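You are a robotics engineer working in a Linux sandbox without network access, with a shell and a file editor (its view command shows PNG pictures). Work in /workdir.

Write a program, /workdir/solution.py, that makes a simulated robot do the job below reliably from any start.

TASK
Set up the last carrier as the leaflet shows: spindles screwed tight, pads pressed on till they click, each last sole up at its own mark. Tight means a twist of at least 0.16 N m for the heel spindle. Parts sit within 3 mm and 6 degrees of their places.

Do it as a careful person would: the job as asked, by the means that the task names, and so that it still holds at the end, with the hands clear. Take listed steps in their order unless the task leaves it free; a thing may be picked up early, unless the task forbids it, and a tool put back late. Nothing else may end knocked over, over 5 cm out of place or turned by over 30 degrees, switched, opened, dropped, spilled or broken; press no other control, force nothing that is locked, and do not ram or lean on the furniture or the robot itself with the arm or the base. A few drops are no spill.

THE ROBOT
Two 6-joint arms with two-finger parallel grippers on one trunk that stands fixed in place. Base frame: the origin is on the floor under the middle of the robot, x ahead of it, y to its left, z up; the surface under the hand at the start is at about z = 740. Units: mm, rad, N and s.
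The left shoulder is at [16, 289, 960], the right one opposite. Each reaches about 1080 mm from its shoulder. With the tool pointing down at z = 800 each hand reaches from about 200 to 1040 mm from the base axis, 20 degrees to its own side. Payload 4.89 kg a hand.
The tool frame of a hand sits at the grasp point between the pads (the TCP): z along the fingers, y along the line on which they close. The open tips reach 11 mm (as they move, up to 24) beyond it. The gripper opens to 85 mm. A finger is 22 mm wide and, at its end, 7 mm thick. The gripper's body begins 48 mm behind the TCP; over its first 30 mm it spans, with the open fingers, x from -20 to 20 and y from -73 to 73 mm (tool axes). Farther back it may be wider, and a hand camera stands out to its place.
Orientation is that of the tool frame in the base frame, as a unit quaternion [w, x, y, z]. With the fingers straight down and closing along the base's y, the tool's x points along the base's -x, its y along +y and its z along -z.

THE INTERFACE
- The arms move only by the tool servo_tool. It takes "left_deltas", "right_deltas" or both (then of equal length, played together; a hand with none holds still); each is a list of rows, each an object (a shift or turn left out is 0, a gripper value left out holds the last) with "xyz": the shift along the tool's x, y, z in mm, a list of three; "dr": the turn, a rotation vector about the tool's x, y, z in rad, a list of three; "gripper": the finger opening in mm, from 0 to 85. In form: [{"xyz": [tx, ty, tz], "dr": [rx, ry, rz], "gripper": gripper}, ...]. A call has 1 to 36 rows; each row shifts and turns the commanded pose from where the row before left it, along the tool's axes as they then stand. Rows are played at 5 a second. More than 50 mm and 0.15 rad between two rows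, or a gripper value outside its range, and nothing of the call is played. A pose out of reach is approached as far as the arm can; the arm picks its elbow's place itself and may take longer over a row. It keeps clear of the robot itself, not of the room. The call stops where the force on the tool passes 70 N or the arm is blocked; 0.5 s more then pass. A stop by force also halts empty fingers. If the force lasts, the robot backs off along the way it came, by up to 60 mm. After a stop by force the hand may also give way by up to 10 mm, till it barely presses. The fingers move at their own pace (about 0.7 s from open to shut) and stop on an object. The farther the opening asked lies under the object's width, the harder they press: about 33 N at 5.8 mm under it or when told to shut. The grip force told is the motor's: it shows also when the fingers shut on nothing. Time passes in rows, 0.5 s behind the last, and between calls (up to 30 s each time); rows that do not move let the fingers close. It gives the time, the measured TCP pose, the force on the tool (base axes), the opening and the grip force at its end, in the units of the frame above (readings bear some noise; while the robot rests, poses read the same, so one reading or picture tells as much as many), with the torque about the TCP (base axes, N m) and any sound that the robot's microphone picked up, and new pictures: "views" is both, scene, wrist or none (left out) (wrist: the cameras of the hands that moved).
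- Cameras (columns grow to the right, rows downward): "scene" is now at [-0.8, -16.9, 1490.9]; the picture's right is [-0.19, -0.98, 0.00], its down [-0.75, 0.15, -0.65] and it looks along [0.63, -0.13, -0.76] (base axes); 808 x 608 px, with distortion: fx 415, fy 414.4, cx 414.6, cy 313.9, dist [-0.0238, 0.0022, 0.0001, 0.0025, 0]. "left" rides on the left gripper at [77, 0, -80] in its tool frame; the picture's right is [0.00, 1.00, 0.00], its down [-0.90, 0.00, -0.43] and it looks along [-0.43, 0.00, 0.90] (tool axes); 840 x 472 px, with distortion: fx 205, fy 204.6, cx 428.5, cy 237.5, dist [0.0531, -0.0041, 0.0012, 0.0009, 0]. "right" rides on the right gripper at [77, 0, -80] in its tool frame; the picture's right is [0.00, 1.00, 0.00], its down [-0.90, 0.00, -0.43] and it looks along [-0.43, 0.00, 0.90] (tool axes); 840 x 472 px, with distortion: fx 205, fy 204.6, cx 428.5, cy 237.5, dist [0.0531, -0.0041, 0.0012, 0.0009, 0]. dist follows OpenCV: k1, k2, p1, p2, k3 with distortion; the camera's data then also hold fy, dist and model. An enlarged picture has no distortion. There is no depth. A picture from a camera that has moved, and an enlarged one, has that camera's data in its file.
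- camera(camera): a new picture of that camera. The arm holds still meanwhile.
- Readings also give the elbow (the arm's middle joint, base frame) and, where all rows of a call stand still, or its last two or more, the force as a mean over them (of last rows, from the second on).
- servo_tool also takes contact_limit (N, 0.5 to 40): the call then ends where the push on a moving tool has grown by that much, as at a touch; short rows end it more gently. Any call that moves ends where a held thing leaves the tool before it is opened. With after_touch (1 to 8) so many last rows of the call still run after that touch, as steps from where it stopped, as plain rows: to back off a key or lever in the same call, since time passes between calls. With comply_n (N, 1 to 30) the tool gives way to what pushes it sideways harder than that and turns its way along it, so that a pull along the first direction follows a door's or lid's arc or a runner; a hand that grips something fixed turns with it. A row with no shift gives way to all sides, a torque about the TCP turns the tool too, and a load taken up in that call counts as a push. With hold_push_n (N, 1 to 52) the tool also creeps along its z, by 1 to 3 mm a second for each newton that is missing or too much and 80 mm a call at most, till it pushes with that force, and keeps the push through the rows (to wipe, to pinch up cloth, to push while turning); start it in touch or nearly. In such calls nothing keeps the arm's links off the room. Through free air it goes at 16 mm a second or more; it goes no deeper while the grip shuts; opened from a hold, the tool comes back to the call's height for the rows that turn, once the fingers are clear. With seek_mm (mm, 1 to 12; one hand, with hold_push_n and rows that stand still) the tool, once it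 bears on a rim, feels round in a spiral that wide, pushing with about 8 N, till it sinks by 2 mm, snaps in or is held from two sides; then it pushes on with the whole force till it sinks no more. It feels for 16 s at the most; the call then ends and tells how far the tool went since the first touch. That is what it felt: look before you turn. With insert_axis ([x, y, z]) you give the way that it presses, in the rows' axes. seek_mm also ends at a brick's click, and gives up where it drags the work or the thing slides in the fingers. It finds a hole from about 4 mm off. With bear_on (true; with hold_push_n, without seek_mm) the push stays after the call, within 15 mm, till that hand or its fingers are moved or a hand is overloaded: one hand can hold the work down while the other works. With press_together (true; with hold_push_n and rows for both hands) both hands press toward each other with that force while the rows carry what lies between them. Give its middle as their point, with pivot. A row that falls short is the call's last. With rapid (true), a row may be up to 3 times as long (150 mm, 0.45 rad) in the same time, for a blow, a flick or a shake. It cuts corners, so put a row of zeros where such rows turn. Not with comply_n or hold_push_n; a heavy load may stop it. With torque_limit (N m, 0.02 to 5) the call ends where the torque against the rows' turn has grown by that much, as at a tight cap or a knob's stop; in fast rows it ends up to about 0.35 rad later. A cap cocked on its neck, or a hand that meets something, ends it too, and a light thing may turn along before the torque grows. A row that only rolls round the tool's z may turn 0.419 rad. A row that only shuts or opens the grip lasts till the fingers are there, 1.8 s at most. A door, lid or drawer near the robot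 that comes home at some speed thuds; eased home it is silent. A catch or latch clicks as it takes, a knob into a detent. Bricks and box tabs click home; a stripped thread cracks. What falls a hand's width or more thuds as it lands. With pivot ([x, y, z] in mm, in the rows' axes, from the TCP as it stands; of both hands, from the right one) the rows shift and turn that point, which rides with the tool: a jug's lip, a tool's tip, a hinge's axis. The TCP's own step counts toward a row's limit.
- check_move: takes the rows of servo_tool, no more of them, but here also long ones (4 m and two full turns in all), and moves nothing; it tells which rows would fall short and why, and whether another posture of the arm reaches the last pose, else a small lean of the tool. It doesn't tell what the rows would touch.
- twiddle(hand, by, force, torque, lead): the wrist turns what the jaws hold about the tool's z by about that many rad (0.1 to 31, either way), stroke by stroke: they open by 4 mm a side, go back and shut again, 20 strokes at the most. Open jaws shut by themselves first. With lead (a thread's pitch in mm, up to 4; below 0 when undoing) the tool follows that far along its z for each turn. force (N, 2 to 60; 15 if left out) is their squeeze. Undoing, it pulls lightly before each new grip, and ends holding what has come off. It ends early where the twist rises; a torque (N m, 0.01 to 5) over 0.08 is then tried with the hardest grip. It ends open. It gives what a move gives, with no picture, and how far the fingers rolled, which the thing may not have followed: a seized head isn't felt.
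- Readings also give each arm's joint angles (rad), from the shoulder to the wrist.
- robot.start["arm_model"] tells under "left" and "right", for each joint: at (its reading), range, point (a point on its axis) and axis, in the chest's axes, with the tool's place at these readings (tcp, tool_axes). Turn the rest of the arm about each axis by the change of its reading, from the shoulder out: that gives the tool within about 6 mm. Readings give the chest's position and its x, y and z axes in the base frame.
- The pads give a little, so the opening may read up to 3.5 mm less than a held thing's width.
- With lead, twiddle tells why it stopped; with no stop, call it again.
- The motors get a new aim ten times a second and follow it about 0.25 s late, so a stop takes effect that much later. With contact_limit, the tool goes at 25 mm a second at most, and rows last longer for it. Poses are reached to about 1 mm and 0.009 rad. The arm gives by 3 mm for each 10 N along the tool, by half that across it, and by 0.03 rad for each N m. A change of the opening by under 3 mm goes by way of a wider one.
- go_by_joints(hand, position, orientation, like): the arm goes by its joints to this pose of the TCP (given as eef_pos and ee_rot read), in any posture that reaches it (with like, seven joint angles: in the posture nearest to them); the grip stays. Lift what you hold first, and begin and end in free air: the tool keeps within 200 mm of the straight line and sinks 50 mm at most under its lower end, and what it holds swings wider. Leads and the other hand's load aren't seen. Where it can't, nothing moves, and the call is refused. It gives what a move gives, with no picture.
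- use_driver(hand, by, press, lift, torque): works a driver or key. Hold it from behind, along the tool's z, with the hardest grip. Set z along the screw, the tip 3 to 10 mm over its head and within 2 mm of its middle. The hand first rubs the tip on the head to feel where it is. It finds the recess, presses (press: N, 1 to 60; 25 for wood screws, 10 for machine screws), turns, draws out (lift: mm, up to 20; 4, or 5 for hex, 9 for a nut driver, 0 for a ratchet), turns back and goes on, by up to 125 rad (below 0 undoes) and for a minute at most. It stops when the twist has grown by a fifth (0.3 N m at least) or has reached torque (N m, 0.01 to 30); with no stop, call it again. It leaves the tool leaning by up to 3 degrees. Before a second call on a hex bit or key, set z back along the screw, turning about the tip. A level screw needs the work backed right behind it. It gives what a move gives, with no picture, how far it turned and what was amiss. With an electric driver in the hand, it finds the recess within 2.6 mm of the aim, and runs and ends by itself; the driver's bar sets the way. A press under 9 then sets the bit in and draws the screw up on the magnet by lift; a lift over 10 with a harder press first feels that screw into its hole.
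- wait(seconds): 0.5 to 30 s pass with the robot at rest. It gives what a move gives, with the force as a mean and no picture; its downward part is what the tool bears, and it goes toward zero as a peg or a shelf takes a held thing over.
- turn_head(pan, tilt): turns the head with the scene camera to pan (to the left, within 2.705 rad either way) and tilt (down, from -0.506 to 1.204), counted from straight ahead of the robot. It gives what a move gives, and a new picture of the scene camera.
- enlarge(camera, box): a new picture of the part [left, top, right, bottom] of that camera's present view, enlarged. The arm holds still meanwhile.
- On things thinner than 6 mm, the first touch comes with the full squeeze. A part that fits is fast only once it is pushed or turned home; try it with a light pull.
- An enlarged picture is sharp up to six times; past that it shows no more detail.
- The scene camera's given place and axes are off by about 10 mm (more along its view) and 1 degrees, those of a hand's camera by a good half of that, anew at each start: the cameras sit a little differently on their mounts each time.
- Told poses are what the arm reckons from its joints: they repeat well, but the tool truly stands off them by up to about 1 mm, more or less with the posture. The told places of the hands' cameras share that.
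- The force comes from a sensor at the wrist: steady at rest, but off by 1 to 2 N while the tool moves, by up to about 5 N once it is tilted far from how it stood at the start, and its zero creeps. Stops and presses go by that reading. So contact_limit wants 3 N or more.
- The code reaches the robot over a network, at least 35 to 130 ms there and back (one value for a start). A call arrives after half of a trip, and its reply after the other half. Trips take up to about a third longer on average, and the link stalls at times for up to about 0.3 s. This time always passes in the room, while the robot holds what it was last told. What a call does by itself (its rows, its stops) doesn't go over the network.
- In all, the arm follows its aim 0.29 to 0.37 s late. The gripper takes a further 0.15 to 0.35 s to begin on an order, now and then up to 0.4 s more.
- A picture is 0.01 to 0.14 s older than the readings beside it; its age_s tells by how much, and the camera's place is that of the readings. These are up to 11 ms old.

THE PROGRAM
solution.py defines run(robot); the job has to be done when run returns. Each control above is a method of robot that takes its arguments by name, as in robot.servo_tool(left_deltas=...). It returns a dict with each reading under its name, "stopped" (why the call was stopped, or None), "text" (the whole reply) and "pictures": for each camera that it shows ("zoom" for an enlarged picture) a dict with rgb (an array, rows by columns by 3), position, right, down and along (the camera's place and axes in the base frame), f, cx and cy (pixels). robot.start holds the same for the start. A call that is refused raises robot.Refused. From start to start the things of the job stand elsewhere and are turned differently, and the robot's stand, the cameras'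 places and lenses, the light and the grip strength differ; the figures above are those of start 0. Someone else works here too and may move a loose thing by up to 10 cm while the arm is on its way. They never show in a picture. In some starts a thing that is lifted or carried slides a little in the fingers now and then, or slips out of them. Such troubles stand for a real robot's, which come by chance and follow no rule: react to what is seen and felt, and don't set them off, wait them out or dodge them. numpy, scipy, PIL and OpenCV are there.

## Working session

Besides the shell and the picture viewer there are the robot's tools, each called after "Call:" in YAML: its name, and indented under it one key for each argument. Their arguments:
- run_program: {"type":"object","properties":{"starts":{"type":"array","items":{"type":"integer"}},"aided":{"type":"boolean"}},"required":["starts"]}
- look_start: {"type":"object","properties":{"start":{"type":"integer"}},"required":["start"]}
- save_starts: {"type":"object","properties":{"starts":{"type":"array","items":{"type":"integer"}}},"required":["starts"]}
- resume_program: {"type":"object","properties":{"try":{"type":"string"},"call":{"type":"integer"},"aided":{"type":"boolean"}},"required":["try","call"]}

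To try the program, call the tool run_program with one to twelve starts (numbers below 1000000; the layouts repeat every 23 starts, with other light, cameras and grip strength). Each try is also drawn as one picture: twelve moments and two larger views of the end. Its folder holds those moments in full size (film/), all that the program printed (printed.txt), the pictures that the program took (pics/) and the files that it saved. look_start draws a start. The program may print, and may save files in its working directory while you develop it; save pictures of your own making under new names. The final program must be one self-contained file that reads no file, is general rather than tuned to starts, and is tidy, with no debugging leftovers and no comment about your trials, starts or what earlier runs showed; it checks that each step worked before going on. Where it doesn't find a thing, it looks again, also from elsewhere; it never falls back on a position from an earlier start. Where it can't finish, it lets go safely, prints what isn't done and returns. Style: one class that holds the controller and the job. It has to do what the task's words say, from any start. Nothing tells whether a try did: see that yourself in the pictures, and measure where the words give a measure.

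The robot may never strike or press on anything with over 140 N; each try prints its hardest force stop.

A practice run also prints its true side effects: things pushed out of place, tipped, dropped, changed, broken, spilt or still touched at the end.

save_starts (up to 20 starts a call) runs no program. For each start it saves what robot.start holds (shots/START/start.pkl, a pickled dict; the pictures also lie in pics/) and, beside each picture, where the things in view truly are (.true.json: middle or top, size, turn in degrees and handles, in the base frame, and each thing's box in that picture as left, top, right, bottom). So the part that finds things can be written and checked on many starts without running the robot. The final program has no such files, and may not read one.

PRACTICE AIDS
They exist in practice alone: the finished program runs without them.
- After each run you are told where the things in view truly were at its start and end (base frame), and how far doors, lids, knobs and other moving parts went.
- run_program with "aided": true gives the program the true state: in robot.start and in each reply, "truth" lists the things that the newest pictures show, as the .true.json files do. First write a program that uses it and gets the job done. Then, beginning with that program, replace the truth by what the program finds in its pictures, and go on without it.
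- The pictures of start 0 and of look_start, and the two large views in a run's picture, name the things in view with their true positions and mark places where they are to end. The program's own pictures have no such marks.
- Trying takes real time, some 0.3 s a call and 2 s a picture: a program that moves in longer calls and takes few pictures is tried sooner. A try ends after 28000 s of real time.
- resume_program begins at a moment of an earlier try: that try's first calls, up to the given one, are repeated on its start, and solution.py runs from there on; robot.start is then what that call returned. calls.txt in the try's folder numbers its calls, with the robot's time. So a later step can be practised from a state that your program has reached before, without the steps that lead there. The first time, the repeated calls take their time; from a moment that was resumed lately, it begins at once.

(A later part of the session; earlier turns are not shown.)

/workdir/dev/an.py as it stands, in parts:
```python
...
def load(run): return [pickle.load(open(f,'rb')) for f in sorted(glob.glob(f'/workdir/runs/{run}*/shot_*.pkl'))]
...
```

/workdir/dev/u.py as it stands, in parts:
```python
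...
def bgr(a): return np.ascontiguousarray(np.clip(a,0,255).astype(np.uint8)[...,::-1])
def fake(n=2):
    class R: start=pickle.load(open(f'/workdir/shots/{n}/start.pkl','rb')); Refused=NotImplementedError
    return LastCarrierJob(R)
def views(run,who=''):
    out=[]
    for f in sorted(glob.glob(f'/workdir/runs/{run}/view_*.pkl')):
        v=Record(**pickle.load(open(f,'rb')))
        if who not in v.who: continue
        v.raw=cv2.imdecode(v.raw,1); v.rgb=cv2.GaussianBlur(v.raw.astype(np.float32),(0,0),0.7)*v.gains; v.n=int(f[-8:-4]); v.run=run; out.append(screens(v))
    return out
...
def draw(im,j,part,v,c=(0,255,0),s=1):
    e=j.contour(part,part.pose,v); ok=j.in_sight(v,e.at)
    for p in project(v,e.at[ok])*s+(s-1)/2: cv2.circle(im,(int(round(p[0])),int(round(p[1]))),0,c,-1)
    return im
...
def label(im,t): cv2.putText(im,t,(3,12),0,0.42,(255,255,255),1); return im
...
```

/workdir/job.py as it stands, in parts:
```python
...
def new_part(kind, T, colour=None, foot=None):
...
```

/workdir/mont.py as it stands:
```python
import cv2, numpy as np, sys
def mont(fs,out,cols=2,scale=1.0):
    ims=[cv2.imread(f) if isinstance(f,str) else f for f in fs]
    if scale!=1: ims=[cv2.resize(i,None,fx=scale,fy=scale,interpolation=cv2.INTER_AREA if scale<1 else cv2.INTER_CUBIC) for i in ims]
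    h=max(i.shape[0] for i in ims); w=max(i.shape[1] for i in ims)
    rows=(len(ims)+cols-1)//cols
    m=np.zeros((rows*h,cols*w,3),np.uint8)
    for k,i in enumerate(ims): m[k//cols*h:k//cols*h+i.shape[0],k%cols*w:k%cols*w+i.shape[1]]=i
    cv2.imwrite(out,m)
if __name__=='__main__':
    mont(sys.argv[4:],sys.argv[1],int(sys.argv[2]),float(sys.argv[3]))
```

```bash
cd /workdir && for a in "11 443 497" "6 573 634" "5 609 670"; do set -- $a; echo == $1; sed -n "$2,$3p" runs/022_start$1/log.txt | grep -v '/move' | sed -E 's/^ *[0-9.]+ //; s/[a-z_]+\/([a-z_]+\/[a-z_]+)/\1/; s/stopped in row ([0-9]+).*/T\1/; s/\{.contact_limit.: ([0-9.]+)\}/{\1}/; s/ +/ /g; s/ w [0-9.]+ [0-9.]+//' | cut -c1-130; done
```

```text
== 11
EXP error 2 0 0 T [-52.55 -16.09 105.22]
439 thread_on/force l 3 [-51.48 -16.05 151.07] F [ 0.5 0.3 -5.5] M [-0.11 0.06 0.01]
440 thread_on/feel l 17 {3.5} [-50.49 -16.47 145.17] F [ 0.3 0.4 -5.2] M [-0.07 0.04 0. ] T9
442 thread_on/feel l 15 {3.75} [-50.77 -14.21 144.07] F [ 0.6 0.4 -5.3] M [-0.09 0.08 0. ] T9
443 thread_on/force l 3 [-50.77 -14.07 144.37] F [ 0.6 0.2 -5.5] M [-0.06 0.03 0. ]
445 thread_on/feel l 11 {4.0} [-50.42 -14. 143.57] F [ 0.6 0.2 -5.2] M [-0.08 0.06 0.01] T4
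446 thread_on/force l 3 [-50.49 -15.34 143.77] F [ 0.7 0.3 -5.5] M [-0.11 0.04 0. ]
448 thread_on/feel l 10 {4.25} [-50.34 -12.65 142.57] F [ 0.6 0.2 -5.1] M [-0.05 0.08 0.01] T5
449 thread_on/force l 3 [-50.91 -13.93 142.77] F [ 0.6 0.2 -5.5] M [-0.11 0.04 0. ]
451 thread_on/feel l 9 {4.5} [-49.5 -12.37 141.37] F [ 0.5 0.2 -5.2] M [-0.06 0.08 0. ] T5
452 thread_on/force l 3 [-49.42 -12.16 141.67] F [ 0.6 0.4 -5.6] M [-0.11 0.08 0.01]
454 thread_on/feel l 8 {4.75} [-49.49 -11.95 140.97] F [ 0.6 1. -3.7] M [-0.08 0.06 0.01] T4
455 thread_on/force l 3 [-49.57 -11.88 140.97] F [ 0.6 1.2 -3.8] M [-0.08 0.07 0.02]
457 thread_on/feel l 7 {5.0} [-49.92 -11.81 139.87] F [ 0.7 0.4 -4.5] M [-0.08 0.07 0.01] T6
458 thread_on/force l 3 [-49.78 -11.66 139.87] F [ 0.5 0.3 -5. ] M [-0.08 0.03 0. ]
460 thread_on/feel l 6 {5.25} [-49.92 -11.52 139.47] F [ 0.7 -0. -5.2] M [-0.06 0.07 0.02] T4
461 thread_on/force l 3 [-49.85 -11.31 139.77] F [ 0.4 0.3 -5.2] M [-0.09 0.02 0.01]
463 thread_on/feel l 6 {5.5} [-50.48 -11.1 137.97] F [ 0.7 2.5 -2.5] M [-0.04 0.04 0.01] T6
464 press/feel l 19 {7} [-50.34 -11.95 137.37] F [ 1. 1.4 -4.6] M [-0.04 0.07 0.02] T4
465 push_home/force l 3 [-50.63 -11.95 137.37] F [ 1.1 0.8 -4.9] M [-0.1 0.08 0.03]
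467 press/feel l 20 {9} [-50.13 -12.58 135.97] F [ 0.3 1. -4.6] M [0. 0.03 0.01] T6
468 push_home/force l 3 [-49.71 -13.43 136.07] F [ 0.4 0.6 -5.3] M [-0.12 0.05 0.01]
470 press/feel l 20 {12} [-50.2 -14.78 135.97] F [ 0. 2. -2.7] M [0.07 0.07 0. ] T7
471 push_home/force l 3 [-49.92 -15.34 136.07] F [-0. 1.7 -3.1] M [0.06 0.12 0. ]
473 press/feel l 19 {12} [-50.2 -16.47 136.47] F [ 0.8 0.8 -2.7] M [0.12 0.13 0. ] T5
474 push_home/force l 3 [-50.35 -17.32 136.87] F [ 1. 2.4 -2.8] M [0.01 0.11 0.01]
476 press/feel l 20 {12} [-50.06 -18.45 137.37] F [ 0.6 1. -2.6] M [ 0.07 0.1 -0.01] T5
477 push_home/force l 3 [-50.28 -18.95 137.47] F [ 0.9 2.4 -2.9] M [0.02 0.08 0. ]
479 press/feel l 21 {15} [-50.28 -19.8 137.67] F [ 0.7 3.3 -2.1] M [ 0.07 0.07 -0.01] T7
480 push_home/force l 3 [-49.78 -20.43 137.87] F [ 0. 2.6 -2.5] M [ 0.05 0.15 -0.01]
482 press/feel l 21 {15} [-49.99 -21.92 138.47] F [ 0. 1. -2.7] M [0.07 0.07 0. ] T6
483 push_home/force l 3 [-50.42 -22.77 138.57] F [ 0.3 1.5 -2.9] M [ 0.06 0.1 -0.03]
485 press/feel l 21 {15} [-49.78 -24.11 139.27] F [ 0.9 1.2 -2.5] M [0.03 0.14 0.01] T6
486 push_home/force l 3 [-49.78 -24.53 139.47] F [ 0.9 1.4 -3. ] M [0.03 0.07 0. ]
488 press/feel l 22 {15} [-50.49 -25.66 139.77] F [ 0.6 1.2 -2.6] M [0.06 0.07 0.01] T7
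489 push_home/force l 3 [-50. -25.88 140.07] F [ 0.1 2.2 -2.8] M [0.06 0.16 0. ]
EXP failed the last jams on its spindle
== 6
EXP error 0 -3 0 T [-52.09 -14.46 104.77]
544 thread_on/force l 3 [-52.14 -17.48 151.03] F [-0.7 1. -4.9] M [-0.22 -0.09 -0.02]
545 thread_on/feel l 18 {3.5} [-51.93 -17.13 144.83] F [-0.6 0.8 -4.3] M [-0.17 -0.08 -0.03] T10
547 thread_on/feel l 15 {3.75} [-52.57 -18.75 145.33] F [-0.6 0.8 -4.7] M [-0.23 -0.07 -0.04] T7
549 thread_on/feel l 16 {4.0} [-53.49 -16.99 144.53] F [-0.5 1.2 -4.1] M [-0.18 -0.09 -0.02] T9
551 thread_on/feel l 15 {4.25} [-50.59 -17.91 143.83] F [-1.4 0.8 -4.5] M [-0.16 -0.15 -0.06] T9
552 thread_on/force l 3 [-50.45 -17.76 144.03] F [-1. 0.7 -5.1] M [-0.18 -0.14 -0.04]
554 thread_on/feel l 10 {4.5} [-51.08 -17.69 143.23] F [-0.8 1.6 -3.7] M [-0.19 -0.05 -0.03] T5
555 thread_on/force l 3 [-50.87 -17.62 143.43] F [-0.7 1. -4.8] M [-0.21 -0.14 -0.02]
557 thread_on/feel l 10 {4.75} [-50.87 -18.05 142.43] F [-0.6 1.7 -3.4] M [-0.16 -0.14 -0.04] T5
558 thread_on/force l 3 [-51.29 -18.19 142.43] F [-0.6 1.1 -4.4] M [-0.23 -0.11 -0.05]
560 thread_on/feel l 9 {5.0} [-51.08 -18.12 142.13] F [-1.1 0.8 -4.8] M [-0.22 -0.15 -0.06] T4
561 thread_on/force l 3 [-51.15 -17.91 142.43] F [-0.9 0.8 -4.9] M [-0.23 -0.13 -0.05]
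563 thread_on/feel l 9 {5.25} [-51.08 -18.12 141.03] F [-0.7 2.1 -3.4] M [-0.16 -0.12 -0.04] T6
564 thread_on/force l 3 [-51.37 -18.26 141.13] F [-0.2 1.2 -4.5] M [-0.22 -0.06 -0.03]
566 thread_on/feel l 8 {5.5} [-50.73 -17.2 140.13] F [-0.8 1.3 -3.8] M [-0.2 -0.1 -0.01] T6
567 thread_on/force l 3 [-50.23 -17.69 140.23] F [-1. 0.9 -4.7] M [-0.21 -0.11 -0.04]
569 thread_on/feel l 7 {5.75} [-51.22 -17.13 138.53] F [-0.9 1.3 -4. ] M [-0.16 -0.14 -0.03] T7
570 thread_on/force l 3 [-51.01 -17.06 138.83] F [-0.6 0.8 -4.8] M [-0.19 -0.08 -0.02]
572 thread_on/feel l 5 {6.0} [-50.94 -16.99 138.03] F [-0.6 0.8 -4.8] M [-0.17 -0.1 -0.01] T5
573 thread_on/force l 3 [-51.86 -17.34 138.13] F [-0.5 0.7 -5. ] M [-0.16 -0.08 -0.02]
575 thread_on/feel l 5 {6.25} [-50.3 -16.35 137.03] F [-0.4 1.3 -4. ] M [-0.05 -0.11 -0.03] T5
576 press/feel l 19 {7} [-50.09 -16.28 136.93] F [-0.9 0.9 -3.3] M [-0.06 -0.13 -0.03] T4
577 push_home/force l 3 [-50.3 -16.77 137.33] F [-0.9 1.2 -3.4] M [-0.1 -0.08 -0.05]
579 press/feel l 20 {9} [-50.23 -18.4 137.53] F [-1.1 0.8 -2.2] M [-0.04 -0.14 -0.05] T5
580 push_home/force l 3 [-50.23 -18.4 137.53] F [-0.8 0.8 -2.6] M [-0.06 -0.11 -0.05]
582 press/feel l 20 {12} [-50.31 -20.17 138.23] F [-0.6 1.6 -2. ] M [-0.12 -0.06 -0.02] T6
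583 push_home/force l 3 [-50.09 -20.38 138.43] F [-1.3 2. -2.4] M [-0.08 -0.04 -0.03]
585 press/feel l 21 {12} [-50.09 -21.8 138.83] F [-0.8 1.1 -2.4] M [-0.04 -0.1 -0.05] T6
586 push_home/force l 3 [-50.24 -22.36 139.03] F [-0.5 2.2 -2.6] M [-0.13 -0.08 -0.07]
588 press/feel l 21 {12} [-49.74 -23.56 139.63] F [-0.6 1.5 -1.3] M [-0.05 -0.12 -0.04] T6
589 push_home/force l 3 [-49.74 -23.56 139.63] F [-0.7 1.9 -2.3] M [-0.13 -0.08 -0.03]
591 press/feel l 22 {15} [-50.52 -25.9 139.93] F [-0.8 0.8 -1.8] M [-0.09 -0.13 -0.05] T7
592 push_home/force l 3 [-50.45 -25.68 140.03] F [-0.8 0.7 -2.3] M [-0.11 -0.18 -0.04]
594 press/feel l 22 {15} [-50.1 -27.31 140.33] F [-1.5 1.1 -1.4] M [-0.09 -0.05 -0.04] T7
595 push_home/force l 3 [-50.02 -27.81 140.43] F [-1.1 1. -2.3] M [-0.1 -0.11 -0.05]
597 press/feel l 22 {15} [-50.38 -29.15 140.33] F [-0.6 0.5 -0.9] M [-0.08 -0.07 -0.05] T7
598 push_home/force l 3 [-50.38 -29.15 140.33] F [-0.9 0.9 -2.2] M [-0.11 -0.08 -0.04]
600 press/feel l 22 {15} [-49.96 -30.56 140.43] F [-0.7 0.1 -0.7] M [-0.03 -0.14 -0.04] T7
601 push_home/force l 3 [-50.8 -31.13 140.53] F [-0.3 1.2 -2.2] M [-0.1 -0.2 -0.03]
EXP failed the last jams on its spindle
== 5
EXP error 0 0 0.05 T [-52.43 -21.88 109.15]
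597 thread_on/force l 3 [-51.9 -21.43 155.19] F [-0.1 -0.3 -4.7] M [-0.07 -0.04 0.01]
598 thread_on/feel l 18 {3.5} [-51.9 -21.29 148.39] F [ 0.1 -0.6 -3.7] M [-0.07 -0.06 0.02] T11
599 thread_on/force l 3 [-52.04 -21.14 148.69] F [-0.2 -0.5 -4.4] M [-0.08 -0.08 0. ]
601 thread_on/feel l 11 {3.75} [-52.19 -21.71 148.09] F [-0.1 -0.8 -4.2] M [-0. -0.04 0.01] T4
602 thread_on/force l 3 [-52.33 -21.57 148.29] F [-0.1 -0.6 -4.6] M [-0.03 -0.04 0.01]
604 thread_on/feel l 11 {4.0} [-51.83 -21.92 147.69] F [-0.1 -0.5 -3.9] M [ 0.01 -0.05 0.01] T5
605 thread_on/force l 3 [-51.83 -21.78 147.89] F [-0.1 -1. -4.7] M [ 0.01 -0.04 0.01]
607 thread_on/feel l 10 {4.25} [-51.91 -22.7 146.99] F [ 0.9 0.1 -3.1] M [0.01 0.03 0.03] T5
608 thread_on/force l 3 [-52.05 -22.7 146.99] F [ 0.8 -0.5 -4. ] M [-0.02 0.04 0.02]
610 thread_on/feel l 9 {4.5} [-50.63 -22.42 146.69] F [ 0. 0.1 -4.2] M [-0.06 0. 0. ] T4
611 thread_on/force l 3 [-50.7 -22.35 146.69] F [ 0. -0. -4.7] M [-0.06 -0.02 0.01]
613 thread_on/feel l 9 {4.75} [-50.91 -21.85 145.89] F [-0.4 0. -3.7] M [-0.11 -0.06 0. ] T6
614 thread_on/force l 3 [-51.76 -22.42 146.09] F [-0.3 -0.2 -4.6] M [-0.01 0.01 0. ]
616 thread_on/feel l 8 {5.0} [-50.56 -21.5 144.89] F [ 0.4 1.1 -3.3] M [-0.05 -0.06 0.01] T6
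617 thread_on/force l 3 [-50.84 -21.5 144.89] F [ 0.3 0.2 -2.9] M [-0.06 0.03 0. ]
619 thread_on/feel l 7 {5.25} [-50.42 -20.93 144.19] F [ 0. 0.1 -4. ] M [-0.02 -0.02 0.01] T6
620 thread_on/force l 3 [-50.07 -21.57 144.49] F [ 0. -0.4 -4.3] M [-0.05 -0.04 0. ]
622 thread_on/feel l 7 {5.5} [-50.42 -20.37 143.59] F [ 0.3 -0.4 -3.6] M [-0.01 0.02 0.02] T5
623 thread_on/force l 3 [-50.77 -21. 143.89] F [ 0.7 -0.1 -3.7] M [-0.09 0.04 0.01]
625 thread_on/feel l 6 {5.75} [-50.2 -19.31 142.79] F [ 0.3 0.4 -3.4] M [-0.07 0.1 0.01] T6
626 thread_on/force l 3 [-50.13 -19.38 142.99] F [ 0.3 -0.2 -4.5] M [-0.02 -0.04 0. ]
628 thread_on/feel l 5 {6.0} [-50.63 -19.17 141.99] F [-0.1 0.9 -3.4] M [-0.04 0.03 -0.01] T5
629 press/feel l 19 {7} [-50.2 -19.03 141.59] F [-0.8 0.4 -3.4] M [-0. -0.14 -0.02] T4
630 push_home/force l 3 [-50.42 -20.09 141.79] F [-0. 0.6 -2.6] M [ 0.05 -0.08 -0.01]
632 press/feel l 20 {9} [-50.07 -21.29 142.29] F [-0.1 0.6 -4.3] M [ 0.02 -0.04 0. ] T5
633 push_home/force l 3 [-50.21 -21.71 142.39] F [ 0.1 0.3 -3.6] M [ 0.13 -0.05 -0.02]
635 press/feel l 21 {12} [-49.86 -22.77 142.99] F [ 0.1 -0.6 -0.9] M [0.16 0.05 0.01] T6
636 push_home/force l 3 [-49.93 -23.27 143.19] F [ 0.1 0.5 -2. ] M [ 0.11 -0.03 -0.01]
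638 press/feel l 21 {12} [-49.65 -24.82 143.19] F [ 0.8 -0.1 -2.3] M [0.1 0.04 0.02] T6
639 push_home/force l 3 [-50.14 -25.32 143.59] F [ 0.5 0.6 -2.5] M [0.12 0.01 0. ]
641 press/feel l 21 {12} [-49.86 -26.87 144.19] F [-0.5 -0.1 -1.7] M [ 0.13 -0.11 -0.01] T5
642 push_home/force l 3 [-49.93 -27.09 144.49] F [ 0.1 0.4 -2.2] M [ 0.14 -0.11 0. ]
644 press/feel l 22 {15} [-49.65 -28.36 144.79] F [-0.3 0.3 -1.9] M [0.14 0.03 0.01] T7
645 push_home/force l 3 [-49.72 -29. 144.99] F [ 0.2 1.7 -1.8] M [ 0.12 -0.02 0. ]
647 press/feel l 22 {15} [-49.37 -29.92 145.29] F [ 0.2 0.5 -0.6] M [ 0.11 0.04 -0.01] T6
648 push_home/force l 3 [-49.44 -30.55 145.59] F [ 0.5 2.1 -1.5] M [0.09 0.02 0. ]
650 press/feel l 23 {15} [-49.16 -32.25 145.79] F [-1.1 -0.1 -1. ] M [ 0.07 -0.07 -0.03] T7
651 push_home/force l 3 [-49.09 -32.18 145.79] F [-0.8 -0. -1.6] M [ 0.02 -0.02 -0.01]
653 press/feel l 23 {15} [-50.01 -34.51 145.99] F [-0.3 0.3 -1.4] M [0.15 0.04 0. ] T7
654 push_home/force l 3 [-49.66 -34.72 146.09] F [-0.1 -0.1 -2.2] M [ 0.15 -0.02 0.01]
EXP failed the last jams on its spindle
```

```bash
cd /workdir && for r in 11 5 6; do echo == $r; awk '/EXP error/{p=1} /let_go|EXP failed/{if(p)print "--"; p=0} p' runs/022_start$r/log.txt | grep -v '/move\|/force' | sed -E 's/^ *[0-9.]+ //; s/^[0-9]+ [a-z_]+\/([a-z])[a-z_]+\/[a-z_]+ l [0-9]+/\1/; s/stopped in row ([0-9]+).*/T/; s/\{.contact_limit.: ([0-9.]+)\}/{\1}/; s/ +/ /g; s/ M \[.*\] w [0-9.]+ [0-9.]+//' | awk '/EXP error/{n=0} {n++; if(n<9||/--/)print}' | cut -c1-90; done
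```

```text
== 11
EXP error 0 3 0 T [-52.43 -12.25 104.52]
t {3.5} [-53.1 -9.05 140.07] F [-0.2 0.2 -5.7] T
t {3.75} [-53.74 -9.12 134.47] F [-2.5 0.1 -4.6]
p {7} [-53.88 -8.69 117.97] F [-1.6 1.6 -4. ] T
p {9} [-54.16 -11.66 104.47] F [ 1. -1.3 -4.5] T
--
EXP error 0 -3 0 T [-52.63 -14.26 104.89]
t {3.5} [-53.17 -16.61 143.67] F [ 0.2 1.3 -4.6] T
t {3.75} [-53.32 -16.61 143.47] F [ 0. 1.3 -5.5] T
t {4.0} [-53.6 -16.19 134.17] F [ 0.8 0.5 -5.6]
p {7} [-54.23 -14.7 104.47] F [ 0.6 0.9 -4. ] T
--
EXP error 2 0 0 T [-52.55 -16.09 105.22]
t {3.5} [-50.49 -16.47 145.17] F [ 0.3 0.4 -5.2] T
t {3.75} [-50.77 -14.21 144.07] F [ 0.6 0.4 -5.3] T
t {4.0} [-50.42 -14. 143.57] F [ 0.6 0.2 -5.2] T
t {4.25} [-50.34 -12.65 142.57] F [ 0.6 0.2 -5.1] T
t {4.5} [-49.5 -12.37 141.37] F [ 0.5 0.2 -5.2] T
t {4.75} [-49.49 -11.95 140.97] F [ 0.6 1. -3.7] T
t {5.0} [-49.92 -11.81 139.87] F [ 0.7 0.4 -4.5] T
--
EXP error 2 0 0 T [-53.68 -17.7 101.86]
t {3.5} [-53.74 -16.75 136.27] F [ 1.3 1.8 -5.9] T
t {3.75} [-53.39 -16.12 130.87] F [ 1.9 0.5 -4.9]
p {7} [-52.54 -17.25 102.37] F [ 1.1 -1.2 -5.9] T
--
EXP error 0 5 0 T [-53.69 -18.92 103.17]
t {3.5} [-53.88 -13.64 139.07] F [ 0.6 0.4 -5.5] T
t {3.75} [-53.53 -13.85 133.07] F [ 0.5 -0.2 -5.2]
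p {7} [-53.6 -13.36 122.87] F [ 0.7 -0. -4.2] T
p {9} [-53.81 -14.42 119.87] F [ 0.8 0.2 -2.8] T
p {12} [-54.23 -16.68 113.17] F [ 0.6 -0.4 -1.6] T
p {12} [-54.31 -19.02 102.37] F [ 2.5 -1.6 3. ]
--
EXP error -1.5 1.5 0 T [-53.79 -20.76 104.79]
t {3.5} [-54.73 -19.16 133.17] F [ 0.8 -0.3 -4.9]
p {7} [-54.45 -19.02 110.67] F [ 0.7 -0.3 -3.1] T
p {9} [-54.52 -20.78 104.07] F [ 1.8 -2.4 2.2]
--
EXP error 0 0 0.05 T [-54.05 -22.3 105.66]
t {3.5} [-54.03 -22.55 144.57] F [ 0.4 2.1 -3.5] T
t {3.75} [-53.88 -21.7 144.07] F [ 0.4 1. -3.1] T
t {4.0} [-53.74 -22.41 144.07] F [ 0.4 1.1 -4.7] T
t {4.25} [-53.95 -21.49 143.47] F [ 0.4 1.5 -3.4] T
t {4.5} [-54.52 -20.5 143.37] F [ 0.7 1.7 -2.5] T
t {4.75} [-54.8 -20.5 143.37] F [-0.3 1.6 -2.9] T
t {5.0} [-55.44 -20.85 142.57] F [ 0.8 1.3 -4.4] T
--
EXP error 0 0 0.05 T [-51.22 -23.33 103.58]
t {3.5} [-51.13 -23.9 138.77] F [-0.3 -1.7 -7.2] T
t {3.75} [-51.48 -23.97 136.97] F [-0.6 -1.5 -7.1] T
t {4.0} [-51.83 -24.6 132.47] F [ 0.2 -0.6 -5.5]
p {7} [-51.48 -24.25 102.97] F [-0.6 -0.1 -3. ] T
--
== 5
EXP error 0 3 0 T [-51.54 -12.55 103.92]
t {3.5} [-51.89 -8.84 142.89] F [ 0.4 -0.6 -4.6] T
t {3.75} [-51.96 -8.49 142.09] F [-0. -0.6 -5.3] T
t {4.0} [-51.39 -8.06 132.89] F [-1.2 -2.2 -4.9]
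p {7} [-51.74 -7.99 116.99] F [-0.2 -1.6 -4.4] T
p {9} [-51.75 -9.12 111.59] F [-0.2 -0.9 -4.1] T
p {12} [-51.47 -11.1 103.39] F [ 0.1 -2.4 6.4]
--
EXP error 0 -3 0 T [-51.84 -14.42 105.16]
t {3.5} [-51.69 -17.82 145.69] F [ 0.3 -0.1 -4.8] T
t {3.75} [-52.18 -15.77 143.89] F [-0.1 -0.1 -4.5] T
t {4.0} [-51.97 -14.71 134.59] F [ 0.2 -0.8 -5.1]
p {7} [-52.39 -13.72 104.99] F [ 0.2 -0.6 -2.4] T
--
EXP error 2 0 0 T [-52.15 -16.12 106.67]
t {3.5} [-50.98 -16.27 139.99] F [-0.8 -0.4 -5.3] T
t {3.75} [-51.19 -16.2 136.09] F [-2.2 1.6 -3.5]
p {7} [-51.47 -16.34 106.29] F [-2.4 1.6 -5.3] T
--
EXP error 0 5 0 T [-52.17 -17.7 107.96]
t {3.5} [-51.82 -12.31 146.59] F [-0.2 -0.4 -5.6] T
t {3.75} [-51.75 -12.38 137.19] F [-0.7 -0.7 -4.1]
p {7} [-51.68 -12.02 125.19] F [-2. 0.5 -3.1] T
p {9} [-51.89 -13.93 118.89] F [-0.4 -0.8 -4.4] T
p {12} [-51.61 -16.05 107.69] F [-3.1 -1.4 5.2]
--
EXP error -1.5 1.5 0 T [-52.49 -19.41 108.13]
t {3.5} [-53.53 -17.96 137.39] F [ 0.4 -1.1 -4.4]
p {7} [-53.31 -17.89 110.19] F [ 0.6 -1.6 -5.1] T
p {9} [-53.53 -19.09 108.09] F [ 0.4 -1. -1.5] T
--
EXP error 0 0 0.05 T [-52.43 -21.88 109.15]
t {3.5} [-51.9 -21.29 148.39] F [ 0.1 -0.6 -3.7] T
t {3.75} [-52.19 -21.71 148.09] F [-0.1 -0.8 -4.2] T
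t {4.0} [-51.83 -21.92 147.69] F [-0.1 -0.5 -3.9] T
t {4.25} [-51.91 -22.7 146.99] F [ 0.9 0.1 -3.1] T
t {4.5} [-50.63 -22.42 146.69] F [ 0. 0.1 -4.2] T
t {4.75} [-50.91 -21.85 145.89] F [-0.4 0. -3.7] T
t {5.0} [-50.56 -21.5 144.89] F [ 0.4 1.1 -3.3] T
--
EXP error 0 0 0.05 T [-53.16 -24.19 105.59]
t {3.5} [-53.11 -23.76 141.59] F [ 1.3 0.6 -5.2] T
t {3.75} [-53.04 -22.42 141.59] F [ 0.8 0.1 -4.5] T
t {4.0} [-52.12 -22.2 134.69] F [ 1.3 -0.4 -4.6]
p {7} [-51.97 -21.64 114.19] F [ 0.6 -0.8 -1.7] T
p {9} [-51.77 -23.69 105.29] F [-0.1 0. -1.5] T
--
EXP error 0 0 -0.04 T [-53.87 -27.07 107.78]
t {3.5} [-53.68 -26.87 146.69] F [ 0.3 -0.1 -5.2] T
t {3.75} [-53.61 -27.22 136.79] F [ 0.4 -0.8 -5.3]
p {7} [-54.1 -27.43 106.69] F [-0.2 -0.5 -1.8] T
--
== 6
EXP error 0 3 0 T [-51.56 -12.79 104.39]
t {3.5} [-51.15 -10.41 142.73] F [-0.7 0.8 -5. ] T
t {3.75} [-51.72 -10.13 133.93] F [-1.2 1.2 -4.7]
p {7} [-51.15 -10.27 112.63] F [-0.6 0.5 -3.3] T
p {9} [-51.29 -12.67 104.53] F [-0.9 0.5 -1.5] T
--
EXP error 0 -3 0 T [-52.09 -14.46 104.77]
t {3.5} [-51.93 -17.13 144.83] F [-0.6 0.8 -4.3] T
t {3.75} [-52.57 -18.75 145.33] F [-0.6 0.8 -4.7] T
t {4.0} [-53.49 -16.99 144.53] F [-0.5 1.2 -4.1] T
t {4.25} [-50.59 -17.91 143.83] F [-1.4 0.8 -4.5] T
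t {4.5} [-51.08 -17.69 143.23] F [-0.8 1.6 -3.7] T
t {4.75} [-50.87 -18.05 142.43] F [-0.6 1.7 -3.4] T
t {5.0} [-51.08 -18.12 142.13] F [-1.1 0.8 -4.8] T
--
EXP error 0 -3 0 T [-52.65 -16.73 101.46]
t {3.5} [-51.86 -16.35 130.83] F [-1.9 1.1 -4.7]
p {7} [-51.72 -16.35 101.13] F [-2.5 -0.7 -2.2] T
--
EXP error 2 0 0 T [-53.22 -18.21 102.54]
t {3.5} [-52. -17.48 139.23] F [-3. 1.6 -5.2] T
t {3.75} [-52.85 -16.21 138.03] F [-3.3 2.5 -4.4] T
t {4.0} [-53.77 -16.14 131.83] F [-0.2 0.5 -4.7]
p {7} [-53.77 -15.85 112.83] F [ 0.1 0.1 -2.5] T
p {9} [-53.63 -17.98 102.43] F [-0.1 0.1 -1.9] T
--
EXP error 0 5 0 T [-53.36 -20.15 102.93]
t {3.5} [-53.7 -15.08 131.33] F [-0.3 0. -4.4]
p {7} [-53.7 -16.21 120.63] F [-1.2 0.8 -2.2] T
p {9} [-53.98 -16.92 118.73] F [-0.4 0.8 -2.6] T
p {12} [-53.7 -20.17 102.83] F [ 0.2 -0.9 6.1]
--
EXP error -1.5 1.5 0 T [-53.84 -21.55 103.91]
t {3.5} [-54.97 -20.17 140.83] F [-0.8 0.9 -4.6] T
t {3.75} [-54.19 -19.11 139.23] F [ 0.2 3. -3.6] T
t {4.0} [-53.49 -18.54 133.23] F [-0.8 0.4 -5. ]
p {7} [-53.2 -18.82 118.03] F [-0.5 0.8 -2.3] T
p {9} [-53.13 -21.44 104.23] F [-1.3 0.9 -1.9] T
--
EXP error 0 0 0.05 T [-54.13 -22.75 105.47]
t {3.5} [-53.7 -22.29 144.33] F [-1.4 1.4 -3. ] T
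t {3.75} [-53.91 -22.36 144.23] F [-1.8 1.5 -2.8] T
t {4.0} [-53.84 -22.01 143.93] F [-2.4 2.4 -2.8] T
t {4.25} [-54.2 -22.64 143.63] F [-1.6 1.9 -3.9] T
t {4.5} [-53.98 -22.43 143.33] F [-1.8 2.7 -2.9] T
t {4.75} [-54.05 -21.23 142.63] F [-1.2 2.2 -3.2] T
t {5.0} [-53.84 -21.3 142.13] F [-1.3 1.2 -4.4] T
--
EXP error 0 0 0.05 T [-53.48 -23.23 103.61]
t {3.5} [-54.27 -22.57 143.73] F [-2.1 1.8 -2.3] T
t {3.75} [-53.28 -23.7 143.93] F [-1.5 1.6 -2.4] T
t {4.0} [-51.72 -22.29 138.93] F [ 1.3 1.2 -6.7] T
t {4.25} [-51.3 -21.87 134.63] F [ 1.1 2.1 -3.9]
p {7} [-51.44 -22.57 116.93] F [ 1. 2.5 -3. ] T
p {9} [-51.23 -24.62 105.43] F [-1.3 0.3 -1.9] T
p {12} [-51.23 -25.9 105.43] F [-0.9 1.5 -2.1] T
--
EXP error 0 0 -0.04 T [-53.61 -22.91 104.38]
t {3.5} [-53.84 -22.15 143.63] F [-1.6 2.1 -2.1] T
t {3.75} [-53.91 -22.36 143.63] F [-1.3 1.6 -2.1] T
t {4.0} [-53.77 -22.64 143.73] F [-1.1 1.6 -1.5] T
t {4.25} [-53.56 -22.29 143.63] F [-1.5 1.3 -1.6] T
t {4.5} [-53.56 -23.56 140.53] F [-0.6 -0.8 -5. ] T
t {4.75} [-52.64 -23.92 140.63] F [-0.4 -0.1 -4.1] T
t {5.0} [-52.71 -24.98 133.03] F [-1.3 0. -5. ]
--
```

```bash
cd /workdir && cat dev/f2.py dev/f4.py; cat src/p3_fit.py
```

```text
from u import *
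run=sys.argv[1]; ns=list(map(int,sys.argv[2:])); fits=pickle.load(open(f'/workdir/runs/{run}/fits.pkl','rb')); j=fake()
V={v.n:v for v in views(run) if v.n in ns}; out=[]
for n in ns:
    im=bgr(V[n].rgb); last={}
    for f in fits:
        if f[0]==n: last[f[1]]=f
    for f in last.values(): draw(im,j,new_part(f[2],f[5],f[3],f[4] or 'R'),V[n])
    out.append(label(cv2.resize(im,(560,315),interpolation=cv2.INTER_AREA),f'{n} '+' '.join(f'{f[2]} {f[6]:.2f}' for f in last.values())))
while len(out)%2: out.append(out[0]*0)
cv2.imwrite('/tmp/a.png',np.vstack([np.hstack(out[i:i+2]) for i in range(0,len(out),2)]))
from u import *
run=sys.argv[1]; ns=list(map(int,sys.argv[2:])); fits=pickle.load(open(f'/workdir/runs/{run}/fits.pkl','rb')); j=fake()
V={v.n:v for v in views(run) if v.n in ns}; out=[]
for n in ns:
    fs=[f for f in fits if f[0]==n]
    fs=[f for f in fs if f[1]=='sight'] or fs[-3:]
    for f in fs:
        out.append(label(crop(j,new_part(f[2],f[5],f[3],f[4] or 'R'),V[n],330),f'{n} {f[1]} {f[2]} {f[6]:.2f}'))
while len(out)%4: out.append(out[0]*0)
cv2.imwrite('/tmp/a.png',np.vstack([np.hstack(out[i:i+4]) for i in range(0,len(out),4)]))

    # ---------------------------------------------------------------- matching parts to pictures

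    @staticmethod
    def in_sight(view, points):
        """Which points lie within the view and behind neither hand."""
        pixels, local = project(view, points), apply(inv(view.pose), points)
        free = (local[:, 2] > 20) & (pixels > 3).all(1) & (pixels < np.array(view.rgb.shape[1::-1]) - 4).all(1)
        for tool, boxes in view.screens:
            start, eye = apply(inv(tool), local)[:, None, None], inv(tool)[:3, 3]
            shares = (boxes[:8] + [[-0.5], [0.5]] - start) / (eye - start + 1e-9)
            free &= ~(shares.min(2).max(2).clip(0) < shares.max(2).min(2).clip(None, 1)).any(1)
        return free

    def contour(self, part, T, view):
        """The part's edges as the view shows them: points, directions across them and lengths."""
        edges = part.bare if T[2, 2] < 0.9 else part.edges
        ray = apply(inv(T), view.pose[:3, 3]) - edges.at
        one, two = ((ray * normal).sum(1) > 0 for normal in (edges.one, edges.two))
        keep = (one != two) | (one & edges.sharp & (part.kind != 'last'))
        ray = ray[keep] / np.linalg.norm(ray[keep], axis=1, keepdims=True)
        outward, run = (edges.one + edges.two)[keep], edges.run[keep]
        across = np.where(edges.sharp[keep, None], np.cross(run, ray), np.cross(np.cross(ray, outward), ray))
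        across *= np.sign((across * outward).sum(1, keepdims=True))
        across /= np.linalg.norm(across, axis=1, keepdims=True) + 1e-9
        return Record(at=apply(T, edges.at[keep]), across=across @ T[:3, :3].T, outer=(one != two)[keep],
                      length=np.abs((run * np.cross(across, ray)).sum(1)))

    def contrast(self, part, edge, inner, outer):
        """How much the colours on the two sides of each edge point look like the part's edge."""
        step = np.linalg.norm(inner - outer, axis=-1) / (np.linalg.norm(inner + outer, axis=-1) / 2 + 30)
        if part.kind in ('pad', 'last'):
            within, beyond = tint(inner, part.colour), tint(outer, part.colour)
            step *= np.where(edge.outer[:, None], (within - beyond).clip(0), within * beyond)
        return np.nan_to_num(step)

    def fit(self, part, views, slack, reach=6., axes=None):
        """Draws the part onto its edges in the views and gives the share of them that is seen.

        slack tells how far it may shift along and turn about the axes, reach how far to search.
        """
        pivot = pose(p=apply(part.pose, part.middle)) if axes is None else axes
        start, x, stiffness = inv(pivot) @ part.pose, np.zeros(6), np.diag(1 / np.square(slack))
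        for span in np.geomspace(reach, 1.2, 9):
            normal, pull, seen, total = stiffness.copy(), -stiffness @ x, 0., 1e-6
            for view in views:
                edge = self.contour(part, part.pose, view)
                length = edge.length * self.in_sight(view, edge.at)
                pixel = np.linalg.norm(pivot[:3, 3] - view.pose[:3, 3]) / view.f
                offsets, gap = np.linspace(-1, 1, 25) * (span + pixel), max(0.6, 1.3 * pixel, span / 6)
                sides = [sample(view.rgb, project(view, edge.at[:, None] + (offsets + side)[:, None]
                                                  * edge.across[:, None])) for side in (-gap, gap)]
                strength = self.contrast(part, edge, *sides)
                peak = (strength * np.exp(-0.5 * (offsets / offsets[-1]) ** 2)).argmax(1)
                top = strength[np.arange(len(peak)), peak]
                ridge = (strength - 0.7 * top[:, None]).clip(1e-9) * (np.abs(offsets - offsets[peak, None]) <= gap)
                miss = (ridge * offsets).sum(1) / ridge.sum(1)
                found = length * np.minimum(top / 0.1, 1) ** 2 * (peak % 24 > 0)
                weight = found / (1 + (2.5 * miss / offsets[-1]) ** 2) ** 2 / (0.3 + pixel) ** 2 / 5
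                across = edge.across @ pivot[:3, :3]
                slopes = np.c_[across, np.cross(apply(inv(pivot), edge.at) - x[:3], across)]
                normal += slopes.T @ (slopes * weight[:, None])
                pull += slopes.T @ (weight * miss)
                seen += found[np.abs(miss) < 0.5 + pixel].sum()
                total += max(length.sum(), 0.4 * edge.length.sum())
            x += np.linalg.solve(normal, pull)
            part.pose = pivot @ twist(x) @ start
        return seen / total

    def has_colour(self, part, view):
        if not part.colour:
            return True
        hull = cv2.convexHull(project(view, apply(part.pose, part.edges.at)).astype(np.int32))
        inside = cv2.fillConvexPoly(np.zeros(view.rgb.shape[:2], np.uint8), hull, 1) > 0
        return inside.any() and tint(view.rgb[inside], part.colour).mean() > part.share

    def scan(self, part, view, rests, step):
        """Poses, the likeliest first, at which the view may show the part in one of its ways of resting."""
        hits, tile = [], 20 * step
        shifts = grid((-tile / 2,) * 2, (tile / 2 - step,) * 2, step).reshape(-1, 3)
        near = cv2.blur(tint(view.rgb, part.colour), (25, 25)) if part.colour else None
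        for spot in grid(*TABLE_TOP + tile / 2, tile).reshape(-1, 3):
            around = spot + shifts + apply(rests[0], part.middle)[2] * UP
            visible = self.in_sight(view, around)
            if part.colour:
                visible &= sample(near, project(view, around)[None])[0] > part.share / 3
            for rest in rests if visible.any() else ():
                T = shifted(rest, spot - apply(rest, part.middle) * [1, 1, 0])
                edge = self.contour(part, T, view)
                picks = np.searchsorted(np.cumsum(edge.length), np.linspace(0, edge.length.sum(), 50)[1:-1])
                edge = Record(**{name: values[picks] for name, values in vars(edge).items()})
                points = edge.at[:, None] + shifts[visible]
                weight = self.in_sight(view, edge.at + shifts[visible].mean(0)) / len(picks)

                def score(direction):
                    sides = (sample(view.rgb, project(view, points + side * direction[:, None]))
                             for side in (-0.8 * step, 0.8 * step))
                    return weight @ np.minimum(self.contrast(part, edge, *sides) / 0.2, 1)

                scores = score(edge.across) - score(np.cross(edge.across, unit(view.pose[:3, 3] - T[:3, 3])))
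                hits += [(scores[i], shifted(T, shifts[visible][i])) for i in np.flatnonzero(scores > 0.2)]
        return [T for _, T in sorted(hits, key=lambda hit: -hit[0])]

    @staticmethod
    def ink(views, points):
        """How much of its outline's rectangle the letter in a patch of points fills; an R beats an L."""
        shares = []
        for view in views:
            grey = sample(view.rgb.max(2), project(view, points))
            if np.isnan(grey).any():
                continue
            for blob in blobs(grey < np.percentile(grey, (2, 70)).mean(), 60):
                x, y, w, h = blob.box
                sides = cv2.minAreaRect(np.argwhere(blob.labels == blob.index).astype(np.float32))[1]
                if (min(x, y) > 0 and x + w < grey.shape[1] and y + h < grey.shape[0]
                        and 21 < max(sides) < 55 and min(sides) > 0.42 * max(sides)):
                    shares.append(blob.area / (sides[0] + 1) / (sides[1] + 1))
                    break
        return np.median(shares) if shares else None
```

```bash
cd /workdir && cat > dev/g3.py <<'E'
from u import *
run=sys.argv[1]; ns=list(map(int,sys.argv[2:])); fits=pickle.load(open(f'/workdir/runs/{run}/fits.pkl','rb')); j=fake()
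V={v.n:v for v in views(run) if v.n in ns or v.n-1 in ns}; out=[]
for n in ns:
    f=[f for f in fits if f[0]==n][-2]
    for k in (n,n+1):
        im=bgr(V[k].rgb); draw(im,j,new_part(f[2],f[5],f[3],f[4] or 'R'),V[k]); out.append(label(im,f'{k} {f[6]:.2f}'))
cv2.imwrite('/tmp/a.png',np.vstack([np.hstack(out[i:i+2]) for i in range(0,len(out),2)]))
E
cd dev && python3 g3.py 022_start2 334 397 457
```

```text
(no output)
```

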